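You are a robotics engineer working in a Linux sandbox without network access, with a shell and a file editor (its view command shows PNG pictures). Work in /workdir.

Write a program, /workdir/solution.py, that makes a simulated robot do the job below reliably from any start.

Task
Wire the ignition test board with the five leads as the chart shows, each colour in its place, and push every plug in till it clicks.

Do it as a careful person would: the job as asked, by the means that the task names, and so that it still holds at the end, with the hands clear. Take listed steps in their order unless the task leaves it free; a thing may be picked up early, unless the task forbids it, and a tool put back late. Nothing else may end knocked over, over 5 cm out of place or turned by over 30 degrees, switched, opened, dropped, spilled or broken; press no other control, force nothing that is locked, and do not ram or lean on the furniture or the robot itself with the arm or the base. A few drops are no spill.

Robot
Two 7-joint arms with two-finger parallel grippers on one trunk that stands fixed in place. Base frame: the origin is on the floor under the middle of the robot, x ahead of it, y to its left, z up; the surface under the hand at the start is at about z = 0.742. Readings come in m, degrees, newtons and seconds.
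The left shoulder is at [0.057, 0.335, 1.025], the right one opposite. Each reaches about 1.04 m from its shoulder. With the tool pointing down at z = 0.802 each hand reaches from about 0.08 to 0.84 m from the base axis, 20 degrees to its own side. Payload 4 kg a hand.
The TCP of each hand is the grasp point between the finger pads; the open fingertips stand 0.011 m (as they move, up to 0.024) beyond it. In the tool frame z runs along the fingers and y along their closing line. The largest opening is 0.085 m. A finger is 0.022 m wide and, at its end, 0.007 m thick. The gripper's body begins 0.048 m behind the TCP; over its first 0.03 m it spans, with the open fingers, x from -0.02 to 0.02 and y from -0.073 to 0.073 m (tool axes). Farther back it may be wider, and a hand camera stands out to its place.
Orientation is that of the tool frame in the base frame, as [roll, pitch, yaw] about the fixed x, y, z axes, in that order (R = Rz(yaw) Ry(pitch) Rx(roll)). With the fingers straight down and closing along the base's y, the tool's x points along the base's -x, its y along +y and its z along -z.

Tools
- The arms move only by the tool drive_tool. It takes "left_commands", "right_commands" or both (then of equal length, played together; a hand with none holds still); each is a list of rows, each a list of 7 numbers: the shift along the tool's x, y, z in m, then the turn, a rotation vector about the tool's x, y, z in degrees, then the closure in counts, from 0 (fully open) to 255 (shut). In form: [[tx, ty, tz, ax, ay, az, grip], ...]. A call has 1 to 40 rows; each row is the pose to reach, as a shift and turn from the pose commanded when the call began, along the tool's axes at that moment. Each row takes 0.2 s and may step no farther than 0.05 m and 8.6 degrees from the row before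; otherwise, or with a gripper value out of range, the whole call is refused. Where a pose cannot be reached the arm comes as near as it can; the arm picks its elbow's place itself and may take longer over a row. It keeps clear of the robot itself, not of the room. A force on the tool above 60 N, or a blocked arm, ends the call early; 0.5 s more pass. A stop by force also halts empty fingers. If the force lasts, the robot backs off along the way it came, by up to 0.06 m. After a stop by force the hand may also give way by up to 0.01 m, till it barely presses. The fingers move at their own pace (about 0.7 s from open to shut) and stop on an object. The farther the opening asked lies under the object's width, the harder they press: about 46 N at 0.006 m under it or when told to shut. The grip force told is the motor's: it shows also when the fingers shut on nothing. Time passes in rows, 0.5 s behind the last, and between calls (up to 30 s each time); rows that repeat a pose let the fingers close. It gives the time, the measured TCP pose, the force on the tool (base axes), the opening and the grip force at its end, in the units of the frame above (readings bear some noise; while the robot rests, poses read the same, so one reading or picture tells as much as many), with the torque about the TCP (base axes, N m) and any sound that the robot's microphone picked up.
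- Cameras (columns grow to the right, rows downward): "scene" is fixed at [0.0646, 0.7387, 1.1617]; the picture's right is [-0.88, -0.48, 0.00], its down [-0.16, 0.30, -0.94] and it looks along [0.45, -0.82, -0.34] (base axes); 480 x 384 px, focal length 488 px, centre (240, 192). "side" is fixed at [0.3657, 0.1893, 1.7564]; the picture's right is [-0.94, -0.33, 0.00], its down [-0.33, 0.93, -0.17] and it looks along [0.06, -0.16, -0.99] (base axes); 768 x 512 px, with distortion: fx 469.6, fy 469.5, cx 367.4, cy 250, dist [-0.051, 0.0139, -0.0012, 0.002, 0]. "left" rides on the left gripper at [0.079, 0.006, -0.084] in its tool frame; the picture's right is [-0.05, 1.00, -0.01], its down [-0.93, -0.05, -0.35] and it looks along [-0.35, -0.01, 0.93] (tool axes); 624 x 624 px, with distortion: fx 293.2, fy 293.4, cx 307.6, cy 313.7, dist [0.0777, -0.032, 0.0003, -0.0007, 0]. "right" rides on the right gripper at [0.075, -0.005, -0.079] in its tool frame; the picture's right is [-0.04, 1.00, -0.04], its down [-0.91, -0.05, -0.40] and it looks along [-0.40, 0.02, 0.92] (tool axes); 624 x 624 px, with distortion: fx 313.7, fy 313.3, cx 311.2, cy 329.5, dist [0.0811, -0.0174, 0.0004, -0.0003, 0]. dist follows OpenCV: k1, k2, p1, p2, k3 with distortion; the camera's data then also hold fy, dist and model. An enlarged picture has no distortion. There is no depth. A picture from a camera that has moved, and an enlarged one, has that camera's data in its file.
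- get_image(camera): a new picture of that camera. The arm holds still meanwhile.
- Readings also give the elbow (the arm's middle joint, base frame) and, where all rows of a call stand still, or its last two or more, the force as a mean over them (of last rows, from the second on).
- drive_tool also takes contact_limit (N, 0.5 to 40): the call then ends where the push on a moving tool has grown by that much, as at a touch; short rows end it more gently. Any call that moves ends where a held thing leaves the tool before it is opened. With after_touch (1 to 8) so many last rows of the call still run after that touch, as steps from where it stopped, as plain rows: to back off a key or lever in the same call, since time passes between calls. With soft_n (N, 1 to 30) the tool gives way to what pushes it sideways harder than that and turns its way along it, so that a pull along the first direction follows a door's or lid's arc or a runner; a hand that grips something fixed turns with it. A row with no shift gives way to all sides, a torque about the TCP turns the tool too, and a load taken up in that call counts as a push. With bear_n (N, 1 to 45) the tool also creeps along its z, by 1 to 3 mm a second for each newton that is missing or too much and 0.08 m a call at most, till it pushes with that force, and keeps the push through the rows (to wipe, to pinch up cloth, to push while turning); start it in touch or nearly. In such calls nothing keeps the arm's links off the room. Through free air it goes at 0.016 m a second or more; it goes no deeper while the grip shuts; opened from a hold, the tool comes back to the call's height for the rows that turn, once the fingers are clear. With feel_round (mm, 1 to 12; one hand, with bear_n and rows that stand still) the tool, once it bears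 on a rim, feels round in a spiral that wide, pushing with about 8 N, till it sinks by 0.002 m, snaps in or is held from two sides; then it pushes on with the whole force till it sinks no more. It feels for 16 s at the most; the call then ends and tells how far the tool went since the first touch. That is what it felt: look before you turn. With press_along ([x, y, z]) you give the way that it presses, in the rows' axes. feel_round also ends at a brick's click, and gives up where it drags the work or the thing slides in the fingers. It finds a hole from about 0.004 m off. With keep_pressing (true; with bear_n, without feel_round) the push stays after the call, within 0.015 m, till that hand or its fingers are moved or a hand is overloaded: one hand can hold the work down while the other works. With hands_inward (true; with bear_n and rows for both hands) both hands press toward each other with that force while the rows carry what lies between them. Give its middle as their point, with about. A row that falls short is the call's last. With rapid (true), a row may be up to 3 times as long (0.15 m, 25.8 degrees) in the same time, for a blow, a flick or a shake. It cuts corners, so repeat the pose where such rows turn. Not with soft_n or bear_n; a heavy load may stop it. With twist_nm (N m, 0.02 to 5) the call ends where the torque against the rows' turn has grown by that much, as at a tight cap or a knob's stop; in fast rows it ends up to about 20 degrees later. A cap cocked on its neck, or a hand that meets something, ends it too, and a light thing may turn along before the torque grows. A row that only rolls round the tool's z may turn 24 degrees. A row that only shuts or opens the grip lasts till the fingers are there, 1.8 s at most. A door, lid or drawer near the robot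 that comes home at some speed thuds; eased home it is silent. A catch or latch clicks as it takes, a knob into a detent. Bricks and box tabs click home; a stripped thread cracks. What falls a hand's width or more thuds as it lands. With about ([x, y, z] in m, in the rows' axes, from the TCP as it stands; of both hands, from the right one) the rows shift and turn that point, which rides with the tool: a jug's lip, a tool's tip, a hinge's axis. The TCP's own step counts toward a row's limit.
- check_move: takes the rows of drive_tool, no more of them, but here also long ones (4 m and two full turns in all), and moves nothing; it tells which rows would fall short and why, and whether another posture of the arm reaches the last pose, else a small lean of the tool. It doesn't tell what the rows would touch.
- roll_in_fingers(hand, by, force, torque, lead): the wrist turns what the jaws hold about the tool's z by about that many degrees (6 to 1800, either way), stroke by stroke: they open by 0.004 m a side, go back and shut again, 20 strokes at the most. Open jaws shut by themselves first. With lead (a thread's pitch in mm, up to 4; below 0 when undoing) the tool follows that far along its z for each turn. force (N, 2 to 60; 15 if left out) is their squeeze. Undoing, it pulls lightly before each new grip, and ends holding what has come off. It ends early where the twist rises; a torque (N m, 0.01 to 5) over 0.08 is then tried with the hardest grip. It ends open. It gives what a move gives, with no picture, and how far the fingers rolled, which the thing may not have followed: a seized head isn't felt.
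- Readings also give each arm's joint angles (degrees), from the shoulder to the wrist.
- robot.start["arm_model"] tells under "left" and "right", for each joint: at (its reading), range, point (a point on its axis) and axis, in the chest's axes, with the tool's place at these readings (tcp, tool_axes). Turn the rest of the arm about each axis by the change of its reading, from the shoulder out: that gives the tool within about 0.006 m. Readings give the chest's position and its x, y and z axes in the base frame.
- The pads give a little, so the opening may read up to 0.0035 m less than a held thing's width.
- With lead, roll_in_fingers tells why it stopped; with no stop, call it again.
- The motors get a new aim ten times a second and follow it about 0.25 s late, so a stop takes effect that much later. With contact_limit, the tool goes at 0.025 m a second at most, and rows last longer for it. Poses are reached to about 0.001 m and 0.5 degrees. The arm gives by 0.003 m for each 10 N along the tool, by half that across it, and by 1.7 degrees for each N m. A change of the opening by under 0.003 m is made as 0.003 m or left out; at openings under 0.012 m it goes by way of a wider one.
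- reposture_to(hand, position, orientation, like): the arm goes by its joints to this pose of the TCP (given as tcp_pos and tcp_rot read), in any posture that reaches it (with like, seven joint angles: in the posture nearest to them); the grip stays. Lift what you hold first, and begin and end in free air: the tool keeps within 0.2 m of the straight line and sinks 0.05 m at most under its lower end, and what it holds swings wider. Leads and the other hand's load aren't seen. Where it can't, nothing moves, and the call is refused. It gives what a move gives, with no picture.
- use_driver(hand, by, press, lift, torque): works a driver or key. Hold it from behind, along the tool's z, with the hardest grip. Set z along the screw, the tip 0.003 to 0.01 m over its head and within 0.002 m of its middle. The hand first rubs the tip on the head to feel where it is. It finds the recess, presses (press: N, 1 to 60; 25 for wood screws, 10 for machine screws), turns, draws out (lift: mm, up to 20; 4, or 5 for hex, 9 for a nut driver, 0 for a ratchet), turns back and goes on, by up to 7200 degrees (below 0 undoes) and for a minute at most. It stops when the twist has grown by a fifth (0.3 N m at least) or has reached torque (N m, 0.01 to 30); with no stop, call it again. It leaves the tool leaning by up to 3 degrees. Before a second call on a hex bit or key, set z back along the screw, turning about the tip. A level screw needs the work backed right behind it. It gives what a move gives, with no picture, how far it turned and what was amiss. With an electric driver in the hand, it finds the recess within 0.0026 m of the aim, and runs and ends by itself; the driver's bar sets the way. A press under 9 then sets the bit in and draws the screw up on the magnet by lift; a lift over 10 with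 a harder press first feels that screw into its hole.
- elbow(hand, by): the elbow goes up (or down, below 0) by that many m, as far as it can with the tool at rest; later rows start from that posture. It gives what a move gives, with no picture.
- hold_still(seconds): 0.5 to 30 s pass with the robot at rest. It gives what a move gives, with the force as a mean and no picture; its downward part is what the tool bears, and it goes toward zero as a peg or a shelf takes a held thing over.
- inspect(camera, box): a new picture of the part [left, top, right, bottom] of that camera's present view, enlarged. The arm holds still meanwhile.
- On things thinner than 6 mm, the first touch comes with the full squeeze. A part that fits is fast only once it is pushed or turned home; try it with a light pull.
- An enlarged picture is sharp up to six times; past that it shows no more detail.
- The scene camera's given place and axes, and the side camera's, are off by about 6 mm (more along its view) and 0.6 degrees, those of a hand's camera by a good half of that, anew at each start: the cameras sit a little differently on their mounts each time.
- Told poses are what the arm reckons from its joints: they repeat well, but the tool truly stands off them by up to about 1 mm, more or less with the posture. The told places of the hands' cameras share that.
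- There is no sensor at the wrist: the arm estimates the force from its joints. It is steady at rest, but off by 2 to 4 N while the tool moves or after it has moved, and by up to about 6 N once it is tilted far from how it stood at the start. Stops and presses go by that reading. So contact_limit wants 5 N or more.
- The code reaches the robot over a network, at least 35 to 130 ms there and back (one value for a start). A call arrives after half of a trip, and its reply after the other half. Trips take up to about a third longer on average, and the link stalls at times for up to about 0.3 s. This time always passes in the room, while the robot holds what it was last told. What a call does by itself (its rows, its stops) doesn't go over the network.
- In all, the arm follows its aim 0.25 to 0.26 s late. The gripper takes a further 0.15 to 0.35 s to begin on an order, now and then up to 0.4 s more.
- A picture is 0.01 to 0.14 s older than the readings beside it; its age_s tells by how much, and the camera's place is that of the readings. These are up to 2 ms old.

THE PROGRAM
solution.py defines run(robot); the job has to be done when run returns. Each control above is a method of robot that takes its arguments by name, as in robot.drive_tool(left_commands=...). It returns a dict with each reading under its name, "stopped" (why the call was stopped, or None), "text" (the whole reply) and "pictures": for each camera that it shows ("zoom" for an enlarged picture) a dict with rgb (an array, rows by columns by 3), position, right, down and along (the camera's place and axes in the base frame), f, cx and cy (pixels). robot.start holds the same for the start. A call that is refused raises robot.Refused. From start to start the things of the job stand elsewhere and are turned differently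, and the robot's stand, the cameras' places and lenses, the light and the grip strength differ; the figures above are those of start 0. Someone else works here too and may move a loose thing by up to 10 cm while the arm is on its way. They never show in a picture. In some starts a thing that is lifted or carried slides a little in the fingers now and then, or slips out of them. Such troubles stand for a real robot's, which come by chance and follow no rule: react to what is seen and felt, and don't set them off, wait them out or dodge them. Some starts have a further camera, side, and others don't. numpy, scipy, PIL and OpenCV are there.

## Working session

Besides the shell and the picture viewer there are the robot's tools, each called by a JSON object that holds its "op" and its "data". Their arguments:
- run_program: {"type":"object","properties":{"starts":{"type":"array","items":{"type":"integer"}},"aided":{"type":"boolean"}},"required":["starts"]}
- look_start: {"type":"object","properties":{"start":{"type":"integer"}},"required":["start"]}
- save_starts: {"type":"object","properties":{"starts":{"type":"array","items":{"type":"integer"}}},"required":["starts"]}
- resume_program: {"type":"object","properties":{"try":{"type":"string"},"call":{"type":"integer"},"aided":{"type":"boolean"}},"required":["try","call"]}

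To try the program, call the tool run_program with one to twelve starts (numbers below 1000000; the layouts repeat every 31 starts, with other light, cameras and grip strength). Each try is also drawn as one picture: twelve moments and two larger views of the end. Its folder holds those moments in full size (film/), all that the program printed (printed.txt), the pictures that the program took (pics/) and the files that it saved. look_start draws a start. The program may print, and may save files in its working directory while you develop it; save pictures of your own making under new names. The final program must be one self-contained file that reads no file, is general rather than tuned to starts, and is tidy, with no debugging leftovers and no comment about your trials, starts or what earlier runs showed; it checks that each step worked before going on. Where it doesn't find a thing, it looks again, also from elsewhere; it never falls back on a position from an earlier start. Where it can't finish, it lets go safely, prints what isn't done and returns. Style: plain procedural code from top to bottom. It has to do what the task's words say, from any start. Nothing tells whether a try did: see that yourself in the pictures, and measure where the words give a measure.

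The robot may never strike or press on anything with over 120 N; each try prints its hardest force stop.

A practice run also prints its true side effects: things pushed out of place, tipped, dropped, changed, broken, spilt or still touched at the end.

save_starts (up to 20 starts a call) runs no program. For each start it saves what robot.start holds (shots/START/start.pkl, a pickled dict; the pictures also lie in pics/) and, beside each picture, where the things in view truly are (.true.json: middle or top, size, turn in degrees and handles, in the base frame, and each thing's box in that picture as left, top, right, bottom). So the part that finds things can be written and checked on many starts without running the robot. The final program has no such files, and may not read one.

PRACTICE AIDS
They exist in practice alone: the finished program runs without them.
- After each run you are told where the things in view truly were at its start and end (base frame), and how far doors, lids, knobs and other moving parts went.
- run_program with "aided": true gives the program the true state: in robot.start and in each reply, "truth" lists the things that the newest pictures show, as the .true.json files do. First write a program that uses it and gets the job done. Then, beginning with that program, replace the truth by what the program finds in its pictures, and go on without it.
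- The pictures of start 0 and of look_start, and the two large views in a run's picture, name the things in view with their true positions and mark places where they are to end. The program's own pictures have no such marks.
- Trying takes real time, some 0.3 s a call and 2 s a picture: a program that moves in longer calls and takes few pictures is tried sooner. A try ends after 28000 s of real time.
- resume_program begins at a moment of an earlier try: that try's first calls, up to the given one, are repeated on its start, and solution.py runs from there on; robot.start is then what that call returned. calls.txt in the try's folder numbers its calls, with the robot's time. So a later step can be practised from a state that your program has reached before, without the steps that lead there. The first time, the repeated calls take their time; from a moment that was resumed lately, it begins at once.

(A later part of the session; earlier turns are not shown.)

```bash
cd /workdir && cat src/50_grip.py
```

```text
# ---------------------------------------------------------------- gripping

def hand_points():
    """Points on the hand's outside in the tool frame, the fingers a little open."""
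    boxes = [((-0.011, 0.011), 0.028, (-0.02, 0.024)), ((-0.018, 0.018), 0.048, (-0.04, -0.02)),
             ((-0.020, 0.020), 0.068, (-0.09, -0.055)), ((-0.039, 0.039), 0.04, (-0.25, -0.10)),
             ((-0.056, -0.03), 0.018, (-0.125, -0.083)), ((0.06, 0.105), 0.028, (-0.12, -0.075)),
             ((0.04, 0.088), 0.048, (-0.17, -0.143))]
    return np.array([[x, y, z] for xs, half, zs in boxes for x in np.linspace(*xs, 3)
                     for y in np.linspace(-half, half, 5) for z in np.linspace(*zs, 4)])


HAND_POINTS = hand_points()


def board_clearance(job, pose):
    points = to_board(job["board"], pose[0] + HAND_POINTS @ pose[1].T)[:, None]
    boxes = BOARD_BOXES * job["board"][4]
    return np.maximum(boxes[:, 0] - points, points - boxes[:, 1]).max(2).min()


def can_turn_to(job, hand, point, yaw):
    inward = -SIDES[hand] * yaw_of(point - job["shoulder"][hand])
    return -172 < SIDES[hand] * yaw < 140 - 0.7 * inward


def clash(beads, tip, axes, opening, margin):
    """How much lead lies in the way of fingers that come down to tip and close."""
    x, y, z = ((beads[:, :3] - tip) @ axes).T
    radius = beads[:, 3]
    outer = opening / 2 + np.where(z - radius < -0.006, 2 * PAD_THICK, PAD_THICK)
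    depth = np.min([PAD_HALF + margin - np.abs(x), outer + margin - np.abs(y), 0.0003 - z], axis=0) + radius
    beside = np.abs(y) > opening / 2 + PAD_THICK
    return (np.clip(depth / 0.0015, 0, 1) * np.where(beside & (radius < 0.003), 0.05, 1)).sum()


def beads_around(job, plug, beads):
    """The beads near a plug that are neither it nor the beginning of its cord."""
    size = job["board"][4]
    along, left, up = in_plug(plug["pose"] * [1, 1, 1, 1, 1, 0], beads[:, :3]).T
    behind = np.maximum(-along - (BODY_HALF + TAIL_LENGTH) * size, 0)
    own = ((beads[:, 4] == plug["colour"]) & (along < BODY_HALF * size + 0.003) & (behind < 0.015)
           & (np.abs(left) < BODY_RADIUS * size + 0.0008) & (np.abs(up) < 0.025))
    return beads[~own & (np.hypot(along, left) < 0.06)]


def insertion_pose(job, socket, tilt):
    """About where the hand is when it has pushed a plug home."""
    axes = tool_axes(job["board"][3], tilt)
    return socket_points(job["board"])[socket] - 0.012 * heading(job["board"][3]) - FINGERTIP * axes[:, 2], axes


def plan_grip(job, hand, plug, beads, socket=None, margin=0.0012):
    """The best grip on a plug's body, fit for that socket if one is given."""
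    table, size = job["board"][2], job["board"][4]
    middle, (yaw, pitch, roll) = plug["pose"][:3], plug["pose"][3:]
    if not can_turn_to(job, hand, middle, yaw):
        return None
    beads = beads_around(job, plug, beads)
    width = 2 * size * (BODY_ROUND + (BODY_RADIUS - BODY_ROUND) * np.abs(heading(roll)).sum())
    best = None
    for lean, lean_cost in ((9, 0), (6, 0.4), (16, 0.6), (24, 1.5)):
        tilt = float(np.clip(lean + pitch, -20, 35))
        axes = tool_axes(yaw, tilt)
        if socket is not None and (not 5 < tilt - pitch < 30 or stretch(
                job, hand, insertion_pose(job, socket, tilt - pitch)) > WRIST_REACH - 0.012):
            continue
        corner = PAD_HALF * abs(np.sin(np.radians(tilt)))
        for back, back_cost in ((0.003, 0), (0.007, 0.6), (0.011, 1.6)):
            centre = middle + (BODY_HALF * size - PAD_HALF - back) * heading(yaw, pitch)
            pose = centre - (FINGERTIP - 0.004) * axes[:, 2], axes
            if stretch(job, hand, pose) > WRIST_REACH - 0.012 or board_clearance(job, pose) < 0.002:
                continue
            deepest = min(centre[2] - table - corner - 0.0008, 0.006)
            for depth in {deepest, min(deepest, 0.003), min(deepest, centre[2] - table - corner - 0.0042 * size)}:
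                if depth < -0.0003:
                    continue
                for gap, shift in ((0.006, 0), (0.004, 0), (0.002, 0), (0.004, 0.0022), (0.004, -0.0022)):
                    tip = centre - depth * UP + shift * axes[:, 1]
                    blocked = clash(beads, tip, axes, width + 2 * gap, margin)
                    cost = (lean_cost + back_cost + 0.7 * blocked + 150 * (0.006 - gap + abs(shift))
                            + 500 * max(0.0028 - depth, 0) - 20 * depth - 30 * abs(shift))
                    if best is None or cost < best["cost"]:
                        best = {"cost": cost, "blocked": blocked, "tip": tip, "axes": axes, "shift": shift,
                                "opening": width + 2 * gap, "depth": depth, "tilt": tilt, "yaw": yaw}
    return best


def plan_cord_grip(job, hand, plug, beads, near=None, from_far_end=False):
    """The best grip on a plug's cord, close to the plug (or to the cord's far end)."""
    table = job["board"][2]
    cord, run = trace_cord(beads, plug)
    if from_far_end:
        cord, run = cord[::-1], 0.04 + run[-1] - run[::-1]
    best = None
    for ahead in run[(run > 0.027) & (run < min(0.19, run[-1] - 0.008))]:
        piece = cord[np.abs(run - ahead) < 0.012]
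        middle = piece.mean(0)
        if near is not None and np.linalg.norm(middle[:2] - near[:2]) > 0.05:
            continue
        others = beads[np.linalg.norm(beads[:, :2] - middle[:2], axis=1) < 0.04]
        apart = cKDTree(cord[np.abs(run - ahead) < 0.025, :2]).query(others[:, :2])[0]
        others = others[(others[:, 4] != plug["colour"]) | (apart > 0.0045)]
        for turn in (0, 180):
            yaw = wrap(yaw_of(piece[0] - piece[-1]) + turn)
            axes = tool_axes(yaw, 0)
            low = np.r_[middle[:2], max(piece[:, 2].min() - 0.006, table + 0.0002)]
            pose = low + FINGERTIP * UP, axes
            if (not can_turn_to(job, hand, low, yaw) or stretch(job, hand, pose) > WRIST_REACH - 0.012
                    or board_clearance(job, pose) < 0.004):
                continue
            for opening, shift in ((0.017, 0), (0.013, 0), (0.013, 0.003), (0.013, -0.003)):
                tip = low + shift * axes[:, 1]
                blocked = clash(others, tip, axes, opening, 0.001) + 9 * (shift != 0 and ahead < 0.037)
                cost = 0.7 * blocked + 25 * ahead + turn / 180 + 80 * (0.017 - opening + abs(shift))
                if best is None or cost < best["cost"]:
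                    best = {"cost": cost, "blocked": blocked, "tip": tip, "axes": axes, "opening": opening,
                            "ahead": ahead, "turn": turn, "hand": hand}
    return best


def feel_table(job, hand):
    """Touch a free spot of the table, to know the height of the fingertips."""
    spot = free_spot(job, from_board(job["board"], [-0.13, 0.12 * SIDES[hand], 0]), [hand])
    axes = tool_axes(job["board"][3], 0)
    job["grip"][hand] = closure(0.014)
    rest(job, OTHER[hand])
    if not travel(job, hand, (spot + (FINGERTIP + 0.008) * UP, axes)):
        return
    if not drive(job, hand, [(spot + (FINGERTIP - 0.006) * UP, axes)], 0.0007, contact_limit=5):
        offset = pose_of(job, hand)[0][2] - spot[2] - FINGERTIP
        log('touch', hand, spot, offset, force_of(job, hand))  #DEV
        if abs(offset) < 0.003:
            job["tip_offset"][hand] = offset
    move(job, hand, [(spot + (FINGERTIP + 0.05) * UP, axes)])


def free_spot(job, wish, hands, other_end=None):
    """A roomy point of the table before the board, near the wished one and in reach of the hands."""
    board = job["board"]
    grid = table_grid(board, (-0.28, -0.34), (-0.04, 0.40), 0.002)
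    seen = np.array([labels_at(view, grid + 0.002 * UP) for view in job["scene"]["views"]])
    bare = (seen == TABLE).any(0) & ~(seen >= 0).any(0)
    room = ndimage.distance_transform_edt(np.pad(bare, 1))[21:-21, 21:-21] * 0.002
    grid = grid[20:-20, 20:-20]
    cost = np.linalg.norm(grid - wish, axis=-1) - 8 * np.minimum(room, 0.03)
    for hand in hands:
        wrist = grid + (FINGERTIP + WRIST_TO_TCP + 0.05) * UP
        cost += 20 * np.maximum(np.linalg.norm(wrist - job["shoulder"][hand], axis=-1) - WRIST_REACH + 0.03, 0)
    if other_end is not None:
        cost += 10 * np.maximum(np.linalg.norm(grid - other_end, axis=-1) - 0.25, 0)
    return grid.reshape(-1, 3)[cost.argmin()]


def hover(job, hand, grip):
    """Bring the open fingers over a grip."""
    job["grip"][hand] = closure(grip["opening"])
    return travel(job, hand, (grip["tip"] - (FINGERTIP + 0.05) * grip["axes"][:, 2], grip["axes"]))


def close_on(job, hand, grip):
    """Come down along the fingers and shut them: the width held, or None if the way was barred."""
    axes = grip["axes"]
    point = grip["tip"] - FINGERTIP * axes[:, 2] + job["tip_offset"][hand] * UP
    if drive(job, hand, [(point - 0.014 * axes[:, 2], axes)], 0.005, contact_limit=7):
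        trim(job, hand, point - 0.014 * axes[:, 2], np.zeros(3), 0.0008)
        aim = job["aim"][hand][0] + 0.014 * axes[:, 2]
        if drive(job, hand, [(aim, axes)], 0.002, contact_limit=6):
            trim(job, hand, point, np.zeros(3), 0.0008)
    short = (point - pose_of(job, hand)[0]) @ axes[:, 2]
    log('down', (pose_of(job, hand)[0] - point) @ axes * 1000, force_of(job, hand))  #DEV
    return set_opening(job, hand, 0) if short < 0.0025 else None


def let_go(job, hand, opening=0.022):
    """Open the fingers a little and draw them back along their length."""
    set_opening(job, hand, max(opening, job["reading"][hand + "_width"] + 0.004))
    point, axes = job["aim"][hand]
    drive(job, hand, [within_reach(job, hand, (point - 0.06 * axes[:, 2], axes))], 0.015)


def holds_body(job, hand):
    return abs(job["reading"][hand + "_width"] - 2 * BODY_RADIUS * job["board"][4]) < 0.0016


def fit_held(job, view, held, slide=0.0, turn=0.0, with_pin=True):
    """Fit the plug in the fingers, beginning from where it was, slid and turned so much."""
    tcp, axes = view["tool"]
    middle = held["middle"] + [slide, 0, 0]
    turned = axes @ Rotation.from_euler("y", turn, degrees=True).as_matrix() @ held["axes"]
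    yaw, down, roll = Rotation.from_matrix(turned).as_euler("ZYX", degrees=True)

    def doubts(pose):
        return np.r_[((pose[:3] - tcp) @ axes - middle) / [0.002, 0.001, 0.001],
                     turn_between(turned, frame(*pose[3:])) / [0.3, 4, 0.3]]

    plug = {"colour": held["colour"], "pose": np.r_[tcp + axes @ middle, yaw, -down, roll]}
    plug = fit_plug(job, [view], plug, doubts, (0.003, 0.0015, 0.001, 0.0005), with_pin)
    pin = from_plug(plug["pose"], [(BODY_HALF + PIN_LENGTH) * job["board"][4], 0, 0])
    return {"colour": held["colour"], "middle": (plug["pose"][:3] - tcp) @ axes, "pin": (pin - tcp) @ axes,
            "axes": axes.T @ frame(*plug["pose"][3:]), "support": plug["support"]}


def held_plug(job, hand, held):
    """Measure how the plug sits in the fingers: its middle, pin's end and axes in the tool frame."""
    if not holds_body(job, hand):
        return None
    tcp, axes = pose_of(job, hand)
    view = label_colours(job, look_at(job, hand, tcp + axes @ held["middle"], 0.032))
    best = {"support": 0.0}
    for slide, turn in ((0, 0), (0.004, 0), (-0.004, 0), (0, 14), (0, -14), (0.008, 0), (0, 28), (0, -28)):
        best = max(fit_held(job, view, held, slide, turn), best, key=lambda fit: fit["support"])
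        if best["support"] > 0.7:
            break
    log('held', best['middle'] * 1000, 'lean', lean_of(best), 'was', held['middle'] * 1000, lean_of(held), 'support', best['support'])  #DEV
    return best if best["support"] > 0.5 else None


def lean_of(held):
    """The hand's tilt that makes the held plug level."""
    return np.degrees(np.arctan2(held["axes"][2, 0], -held["axes"][0, 0]))


def pick_up(job, hand, plug, grip):
    """Grip a plug's body and lift it: how it sits in the fingers, or None with the hand empty."""
    if not hover(job, hand, grip):
        return None
    view = label_colours(job, look_at(job, hand, plug["pose"][:3], 0.045))
    seen = fit_plug(job, [view], plug, lambda pose: (pose - plug["pose"]) / [0.001, 0.001, 0.0001, 2, 0.3, 0.3])
    shift = (seen["pose"][:3] - plug["pose"][:3]) @ grip["axes"]
    log('again', shift * 1000, seen['pose'][3] - plug['pose'][3], seen['support'])  #DEV
    if seen["support"] < 0.3 or np.linalg.norm(shift) > 0.004:
        return None
    width = close_on(job, hand, dict(grip, tip=grip["tip"] + shift[1] * grip["axes"][:, 1]))
    log('width', width)  #DEV
    if width is None or not holds_body(job, hand):
        let_go(job, hand, grip["opening"])
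        return None
    tcp, axes = pose_of(job, hand)
    middle = (plug["pose"][:3] + job["tip_offset"][hand] * UP - tcp) @ axes * [1, 0, 1]
    held = {"colour": plug["colour"], "middle": middle, "axes": axes.T @ frame(grip["yaw"], plug["pose"][4])}
    held["pin"] = middle + (BODY_HALF + PIN_LENGTH) * job["board"][4] * held["axes"][:, 0]

    # A pin that lies under a cord, or sticks in the board, is first drawn straight back.
    along, left, up = in_plug(plug["pose"] * [1, 1, 1, 1, 1, 0], job["scene"]["beads"][:, :3]).T
    covered = ((along > 0.016) & (along < 0.032) & (np.abs(left) < 0.005) & (up > 0)).sum() > 2
    point = job["aim"][hand][0]
    if covered or to_board(job["board"], tcp + axes @ held["pin"])[0] > -0.003:
        point = point - 0.022 * heading(grip["yaw"])
        drive(job, hand, [(point, grip["axes"])], 0.003, contact_limit=30)
    drive(job, hand, [(point - 0.025 * grip["axes"][:, 2], grip["axes"])], 0.005, contact_limit=10)
    return held


def carry(job, hand, goal, other_end, slack=0.28, lowest=0.07):
    """Take a lead's end to a pose, high enough for its cord to clear the others. False if it pulls."""
    board = job["board"]
    begin, begin_axes = job["aim"][hand]
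    yaws = [yaw_of(-axes[:, 0]) for axes in (begin_axes, goal[1])]
    tilts = [np.degrees(np.arcsin(-axes[2, 0])) for axes in (begin_axes, goal[1])]
    for top in (min(0.03 + 1.3 * np.linalg.norm((goal[0] - begin)[:2]), 0.22), 0):
        way = []
        for part in np.linspace(0, 1, 6):
            local = to_board(board, begin + part * (goal[0] - begin))
            local[0] = min(local[0], -0.10)
            apart = 0.2 if other_end is None else np.linalg.norm((from_board(board, local) - other_end)[:2])
            local[2] = FINGERTIP + max(min(np.sqrt(max(slack ** 2 - apart ** 2, 0)), top), lowest)
            axes = tool_axes(np.interp(part, (0, 1), yaws), np.interp(part, (0, 1), tilts))
            way.append(within_reach(job, hand, (from_board(board, local), axes)))
        if can_follow(job, hand, way + [goal]):
            break
    return move(job, hand, way + [goal], 0.02, contact_limit=8)


def lay_down(job, hand, wish, hands, other_end, ahead=0.0, turn=0, tilt=0.0):
    """Lay a plug on a free spot, pointing to the board, and let go. It is held ahead of the fingers so far."""
    board = job["board"]
    spot = free_spot(job, wish, hands, other_end)

    def awkwardness(yaw):
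        fingers = spot - ahead * heading(yaw)
        apart = 0 if other_end is None else np.linalg.norm(fingers - other_end)
        return (abs(yaw - board[3]) / 60 + 60 * max(-0.24 - to_board(board, fingers)[0], 0)
                + 60 * max(apart + ahead - 0.28, 0) + 9 * (not can_turn_to(job, hand, fingers, wrap(yaw + turn))))

    yaw = min(board[3] + np.arange(-75, 76, 15), key=awkwardness)
    axes = tool_axes(wrap(yaw + turn), tilt)
    above = within_reach(job, hand, (spot - 0.4 * ahead * heading(yaw) + (FINGERTIP + 0.04 + ahead) * UP, axes))
    down = spot - ahead * heading(yaw) + (FINGERTIP + 0.006) * UP
    log('lay', to_board(board, spot), yaw)  #DEV
    if not carry(job, hand, above, other_end, 0.28 - ahead, 0.04 + ahead):
        point, axes = job["aim"][hand]
        into, left, _ = to_board(board, point)
        down = from_board(board, [np.clip(into, -0.28, -0.09), left, FINGERTIP + 0.008])
    drive(job, hand, [within_reach(job, hand, (down, axes))], 0.008, contact_limit=7)
    let_go(job, hand)


def draw_clear(job, plug, hands, other_end, from_far_end=False):
    """Lift a plug out by its cord and lay it where it can be gripped."""
    grips = [plan_cord_grip(job, hand, plug, job["scene"]["beads"], None, from_far_end) for hand in SIDES]
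    grip = min(filter(None, grips), default=None,
               key=lambda grip: grip["cost"] + 4 * np.linalg.norm(grip["tip"] - job["shoulder"][grip["hand"]]))
    if grip is None:
        return
    hand = grip["hand"]
    close_look(job, hand, grip["tip"])
    grip = plan_cord_grip(job, hand, plug, job["scene"]["beads"], grip["tip"], from_far_end) or grip
    log('cord grip', {a: b for a, b in grip.items() if a != 'axes'})  #DEV
    if not hover(job, hand, grip):
        return
    width = close_on(job, hand, grip)
    log('cord width', width)  #DEV
    if width is None or width > 0.0145:
        let_go(job, hand, grip["opening"])
        return
    lay_down(job, hand, grip["tip"], {hand, *hands}, other_end, grip["ahead"], grip["turn"])
```

```bash
cd /workdir && cat src/20_camera.py src/30_board.py
```

```text
# ---------------------------------------------------------------- pictures

def place_camera(view, correction):
    """Set the view's pose from the told one and the correction of the camera's mount."""
    position, axes = view["told"]
    view["position"] = position + correction[:3] @ axes
    view["axes"] = Rotation.from_rotvec(correction[3:6]).as_matrix() @ axes


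def look(job, hand, box=None):
    """A picture of a hand's camera, or an enlarged part of it."""
    if box is None:
        picture = job["robot"].get_image(camera=hand)["pictures"][hand]
    else:
        picture = job["robot"].inspect(camera=hand, box=[int(v) for v in box])["pictures"]["zoom"]
    return as_view(job, hand, picture)


def as_view(job, hand, picture):
    left, _, right = np.linalg.svd(np.array([picture["right"], picture["down"], picture["along"]]))
    view = {"hand": hand, "rgb": np.asarray(picture["rgb"]),
            "told": (np.array(picture["position"], float), left @ right),
            "focal": np.array([picture["f"], picture.get("fy", picture["f"])]),
            "centre": np.array([picture["cx"], picture["cy"]]) - 0.5,
            "dist": np.array(picture.get("dist", np.zeros(5)), float)}
    place_camera(view, job["correction"][hand])
    view["tool"] = pose_of(job, hand)
    view["opening"] = job["reading"][hand + "_width"]
    return view


def project(view, points):
    local = (np.asarray(points) - view["position"]) @ view["axes"].T
    depth = np.maximum(local[..., 2], 1e-4)
    x, y = local[..., 0] / depth, local[..., 1] / depth
    k1, k2, p1, p2 = view["dist"][:4]
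    r2 = np.minimum(x * x + y * y, 2.5)
    grow = 1 + k1 * r2 + k2 * r2 * r2
    bent = np.stack([x * grow + 2 * p1 * x * y + p2 * (r2 + 2 * x * x),
                     y * grow + 2 * p2 * x * y + p1 * (r2 + 2 * y * y)], -1)
    return bent * view["focal"] + view["centre"]


def on_plane(view, pixels, point, normal):
    """Where the pixels' rays meet a plane."""
    flat = (np.reshape(pixels, (-1, 1, 2)) - view["centre"]) / view["focal"]
    if len(flat):
        flat = cv2.undistortPoints(flat, np.eye(3), view["dist"])
    rays = np.c_[flat.reshape(-1, 2), np.ones(len(flat))] @ view["axes"]
    return view["position"] + rays * ((point - view["position"]) @ normal / (rays @ normal))[:, None]


def pixels_per_metre(view, point):
    return view["focal"][0] / max((point - view["position"]) @ view["axes"][2], 0.02)


def look_at(job, hand, point, radius):
    """An enlarged picture of what lies within radius of a point."""
    view = dict(job["camera"][hand])
    tcp, axes = pose_of(job, hand)
    view["told"] = tcp + axes @ view["mount"][0], view["mount"][1] @ axes.T
    place_camera(view, job["correction"][hand])
    size = min(view["rgb"].shape[:2])
    half = int(np.clip(radius * pixels_per_metre(view, point), size / 12, size / 2))
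    middle = np.clip(project(view, point), half, size - half).astype(int)
    return look(job, hand, [*(middle - half), *(middle + half)])


def pick_pixels(image, pixels, outside):
    """The image's values at the nearest pixels."""
    x, y = np.moveaxis(np.rint(np.clip(pixels, -5, 5000)).astype(int), -1, 0)
    inside = (x >= 0) & (y >= 0) & (x < image.shape[1]) & (y < image.shape[0])
    return np.where(inside, image[y * inside, x * inside], outside)


def disc(size):
    return cv2.getStructuringElement(cv2.MORPH_ELLIPSE, (int(size) | 1,) * 2)


def nearest_colour(hue):
    return np.argmin([np.abs(wrap(hue - middle)) for middle in HUES.values()], axis=0)


def sample(image, pixels):
    return cv2.remap(image, pixels.astype(np.float32), None, cv2.INTER_CUBIC, borderMode=cv2.BORDER_REPLICATE)


def pad_edges(view, side):
    """Points along the edges of an open finger's pad, and the way across each in the picture."""
    tcp, axes = view["tool"]
    points = tcp + np.linspace(PAD_EDGES[:, 0], PAD_EDGES[:, 1], 12, axis=1) * [1, side, 1] @ axes.T
    along = np.gradient(project(view, points), axis=1)
    return points, along[..., ::-1] * [1, -1] / np.linalg.norm(along, axis=-1, keepdims=True)


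def calibrate(job, hand):
    """Find how the camera truly sits on the hand, by the pads of the open fingers."""
    tcp, axes = pose_of(job, hand)
    job["correction"][hand] = np.zeros(6)
    views = {side: look_at(job, hand, tcp + axes @ [0.004, side * 0.046, -0.008], 0.032) for side in (-1, 1)}
    shifts = np.mgrid[-11:11.1:0.4, -11:11.1:0.4, -15:15.1:1.0].reshape(3, -1).T / 1000
    scores = np.zeros(len(shifts))
    for side, view in views.items():
        view["smooth"] = cv2.GaussianBlur(view["rgb"].astype(np.float32), (0, 0), 1.0) + 8
        down, right = np.gradient(np.log(view["smooth"]), axis=(0, 1))
        for points, across in zip(*pad_edges(view, side)):
            edge = np.tanh(np.abs(right * across[0, 0] + down * across[0, 1]).max(2) / 0.04)
            edge = cv2.GaussianBlur(edge, (0, 0), 2.5)
            for point in points[1::3]:
                scores += pick_pixels(edge, project(view, point - shifts @ view["axes"]), 0.1)
    spread = np.repeat([0.004, 0.007], 3)
    correction = np.r_[shifts[scores.argmax()], 0, 0, 0]
    for span in (7, 6, 4, 3):
        found = []
        steps = np.arange(-span - 1, span + 1.01, 0.1)
        for side, view in views.items():
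            place_camera(view, correction)
            points, across = (part.reshape(-1, part.shape[-1]) for part in pad_edges(view, side))
            pixels = project(view, points)
            profile = sample(view["smooth"], pixels[:, None] + steps[:, None] * across[:, None])
            change = np.linalg.norm(profile[:, 20:] - profile[:, :-20], axis=-1) / profile.mean((1, 2))[:, None]
            offset = steps[10:-10][change.argmax(1)]
            good = (change.max(1) > 0.06) & (np.abs(offset) < span - 0.05)
            found.append((view, points[good], (pixels + offset[:, None] * across)[good], across[good]))

        def errors(values):
            misses = []
            for view, points, pixels, across in found:
                place_camera(view, values * spread)
                misses.append(((project(view, points) - pixels) * across).sum(1) * 5 / span)
            return np.concatenate([values, *misses])

        fit = least_squares(errors, correction / spread, loss="cauchy")
        correction = fit.x * spread
    job["correction"][hand] = correction
    log('calibrated', hand, correction * 1000, (np.abs(fit.fun[6:]) < 1).sum())  #DEV
    return (np.abs(fit.fun[6:]) < 1).sum() > 110


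# ---------------------------------------------------------------- the board and its chart
# A board is [x, y, z, yaw, size]: the foot of its middle socket, and the way plugs go in.

def from_board(board, local):
    """Base frame point of (into the board, to the left, up from the table)."""
    return board[:3] + np.asarray(local, float) @ frame(board[3]).T


def to_board(board, points):
    return (np.asarray(points) - board[:3]) @ frame(board[3])


def socket_points(board):
    return from_board(board, board[4] * np.array([[0, along, SOCKET_HEIGHT] for along in SOCKETS]))


def find_holes(view):
    """Pixels of small dark ovals that stand alone on a plain, pale ground."""
    grey = cv2.GaussianBlur(view["rgb"].astype(np.float32).mean(2), (0, 0), 0.7)
    ground = cv2.morphologyEx(grey, cv2.MORPH_CLOSE, np.ones((61, 61), np.uint8))
    count, labels, stats, centres = cv2.connectedComponentsWithStats(
        (grey < 0.55 * ground).astype(np.uint8))
    circle = np.array([heading(a)[:2] for a in range(0, 360, 12)])
    holes = []
    for label in range(1, count):
        x, y, wide, high, area = stats[label]
        if area < 6 or max(wide, high) > 58 or area < 0.5 * wide * high:
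            continue
        rows, columns = np.nonzero(labels[y:y + high, x:x + wide] == label)
        spread, axes = np.linalg.eigh(np.cov(columns, rows) + np.eye(2) / 12)
        radii = 2 * np.sqrt(spread)
        if radii[1] > 2.6 * radii[0] or area < 0.8 * np.pi * radii.prod():
            continue
        ring = np.vstack([centres[label] + circle * (radii * k + 2) @ axes.T for k in (1.4, 1.8)])
        around = pick_pixels(grey, ring, 0)
        pale = np.median(around)
        if around.min() < 0.8 * pale or pale < 0.7 * ground[y, x]:
            continue
        patch = np.s_[max(y - 2, 0):y + high + 2, max(x - 2, 0):x + wide + 2]
        weight = np.clip((0.75 - grey[patch] / pale) / 0.35, 0, 1)
        if weight.max() > 0.5:
            row, column = ndimage.center_of_mass(weight)
            holes.append([column + patch[1].start, row + patch[0].start])
    return np.reshape(holes, (-1, 2))


def match_row(views, height, sockets, sizes):
    """Find the spacing of these sockets among the holes seen from one place, taken at a given height."""
    found = [(view, pixel) for view in views for pixel in find_holes(view)]
    least = max(0.6 * len(sockets), min(len(sockets), 4) - 0.6)
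    if len(found) < least:
        return None
    spots = np.array([on_plane(view, pixel, height * UP, UP)[0, :2] for view, pixel in found])
    tree, best = cKDTree(spots), (least, None)
    for first, second in zip(sockets, sockets[len(sockets) // 2:]):
        steps = (spots[:, None] - spots[None]) / (SOCKETS[first] - SOCKETS[second])
        size = np.linalg.norm(steps, axis=2)
        for i, j in zip(*np.nonzero((size > sizes[0]) & (size < sizes[1]) & (steps[..., 1] > 0.5 * size))):
            middle = spots[j] - SOCKETS[second] * steps[i, j]
            miss = tree.query(middle + SOCKETS[sockets, None] * steps[i, j])[0]
            score = np.clip(1 - (miss / 0.006) ** 2, 0, 1).sum()
            if score > best[0]:
                best = score, np.r_[middle, height - SOCKET_HEIGHT * size[i, j], yaw_of(steps[i, j]) - 90, size[i, j]]
    return best[1]


def match_holes(view, board, within):
    """The (view, pixel, socket) of each hole that lies where the board has a socket."""
    holes = find_holes(view)
    if not len(holes):
        return []
    spots = on_plane(view, holes, board[:3], heading(board[3]))
    miss, nearest = cKDTree(spots).query(socket_points(board))
    return [(view, holes[nearest[k]], k) for k in np.nonzero(miss < within)[0]]


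def hole_errors(board, sightings):
    """By how many millimetres each sighting misses its socket."""
    points = socket_points(board)
    return np.concatenate([(project(view, points[k]) - pixel) * 1000 / pixels_per_metre(view, points[k])
                           for view, pixel, k in sightings])


def fit_board(board, sightings, spread):
    """The board that fits the sightings; spread is how far each of its numbers may be off."""
    fit = least_squares(lambda change: np.r_[hole_errors(board + change * spread, sightings) / 0.15, change],
                        np.zeros(5), loss="soft_l1", f_scale=3)
    return board + fit.x * spread


def survey(job):
    """Look for the row of free sockets, from further places if need be."""
    free = [socket for socket in range(len(SOCKETS)) if socket not in job["seated"]]
    height, sizes = ROUGH_TABLE_Z + SOCKET_HEIGHT, (0.75, 1.3)
    if "board" in job:
        height, sizes = socket_points(job["board"])[0, 2], job["board"][4] * np.array([0.98, 1.02])
    for x, y, z, yaw in ((0.38, 0.06, 0.22, 0), (0.46, -0.08, 0.24, 0), (0.46, 0.25, 0.24, 0),
                         (0.40, 0.10, 0.28, -20)):
        for hand, side in SIDES.items():
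            rest(job, OTHER[hand])
            job["grip"][hand] = 0
            if travel(job, hand, (np.array([x, y * side, ROUGH_TABLE_Z + z]), tool_axes(yaw * side, 28))):
                views = [look(job, hand, [left, 190, left + 240, 430]) for left in (0, 192, 384)]
                board = match_row(views, height, free, sizes)
                if board is not None:
                    return board, views
    return None, []


def find_board(job):
    """Find the board, and measure it by seeing its sockets from many sides."""
    board, views = survey(job)
    if board is None:
        return False
    spread = np.array([0.03, 0.03, 0.01, 3, 0.05])
    if "board" in job:
        board[[2, 4]], spread[[2, 4]] = job["board"][[2, 4]], 0
    sightings = [seen for view in views for seen in match_holes(view, board, 0.008)]
    for hand in sorted(SIDES, key=lambda hand: hand != views[0]["hand"]):
        rest(job, OTHER[hand])
        job["grip"][hand] = 0
        arrived = False
        for tilt, back, left, height in ((15, 0.12, 0.06, 0.16), (-5, 0.04, 0.12, 0.16), (15, 0.09, 0.19, 0.09)):
            left = 0.015 + left * SIDES[hand]
            pose = within_reach(job, hand, (from_board(board, [-back, left, height]), tool_axes(board[3], tilt)))
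            arrived = move(job, hand, [pose]) if arrived else travel(job, hand, pose)
            views.append(look_at(job, hand, from_board(board, [0, left, SOCKET_HEIGHT]), 0.11))
            sightings += match_holes(views[-1], board, 0.014)
            board = fit_board(board, sightings, spread) if sightings else board
    sightings = [seen for view in views for seen in match_holes(view, board, 0.004)]
    if len({id(view) for view, _, _ in sightings}) < 4:
        return False
    job["board"] = fit_board(board, sightings, spread)
    job["table"] = job["board"][2]
    log('board', job['board'], 'err', hole_errors(job['board'], sightings).std(), len(sightings))  #DEV
    return hole_errors(job["board"], sightings).std() < 1.2


def chart_dots(view):
    """The chart's row of terminals in a picture, as pixels from the board's left to its right."""
    bright = cv2.GaussianBlur(view["rgb"].max(2).astype(np.float32), (0, 0), 0.7)
    paper = cv2.morphologyEx(bright, cv2.MORPH_CLOSE, np.ones((41, 41), np.uint8))
    dark = cv2.morphologyEx((bright < 0.42 * paper).astype(np.uint8), cv2.MORPH_OPEN, disc(7))
    _, _, stats, dots = cv2.connectedComponentsWithStats(dark)
    wide, high, area = stats[:, 2:].T
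    keep = (area > 0.6 * wide * high) & (np.maximum(wide, high) < np.minimum(1.7 * np.minimum(wide, high), 35))
    dots, area = dots[keep], area[keep]
    for i in range(len(dots)):
        for j in np.nonzero(dots[:, 0] > dots[i, 0] + 150)[0]:
            along = (dots[j] - dots[i]) / np.linalg.norm(dots[j] - dots[i])
            in_row = np.abs((dots - dots[i]) @ [-along[1], along[0]]) < 3
            in_row &= np.abs(np.log(area / np.sqrt(area[i] * area[j]))) < 0.6
            if in_row.sum() == len(SOCKETS):
                return dots[in_row][np.argsort(-dots[in_row, 0])], np.sqrt(area[in_row].mean() / np.pi)
    return None, 0


def read_chart(job):
    """The two sockets of each colour, from the lines that leave the chart's terminals."""
    board = job["board"]
    hand = "left" if board[1] > 0 else "right"
    rest(job, OTHER[hand])
    for back, left, radius in ((0.02, 0.04, 0.24), (0.05, 0.0, 0.32), (0.0, 0.09, 0.27)):
        pose = from_board(board, [-back, left, 0.31]), tool_axes(board[3], 40)
        if not travel(job, hand, within_reach(job, hand, pose)):
            continue
        view = look_at(job, hand, from_board(board, [0.23, left, 0.16]), radius)
        dots, size = chart_dots(view)
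        if dots is None:
            continue
        along = (dots[0] - dots[-1]) / np.linalg.norm(dots[0] - dots[-1])
        below = np.array([along[1], -along[0]])
        patch = np.array([a * along + b * below for a in np.linspace(-1.6, 1.6, 25) for b in (1.8, 2.3, 2.8)])
        ends = {colour: [] for colour in COLOURS}
        for socket, dot in enumerate(dots):
            rgb = np.stack([pick_pixels(view["rgb"][..., k], dot + size * patch, 0) for k in range(3)], -1)
            paper = np.median(rgb[np.argsort(rgb.min(1))[-20:]], axis=0) + 1
            hue, saturation, value = cv2.cvtColor((rgb / paper).astype(np.float32)[None], cv2.COLOR_RGB2HSV)[0].T
            line = (saturation > 0.45) & (value > 0.35)
            if line.sum() >= 6:
                ends[COLOURS[np.bincount(nearest_colour(hue[line])).argmax()]].append(socket)
        if all(len(sockets) == 2 for sockets in ends.values()):
            return ends
    return None
```

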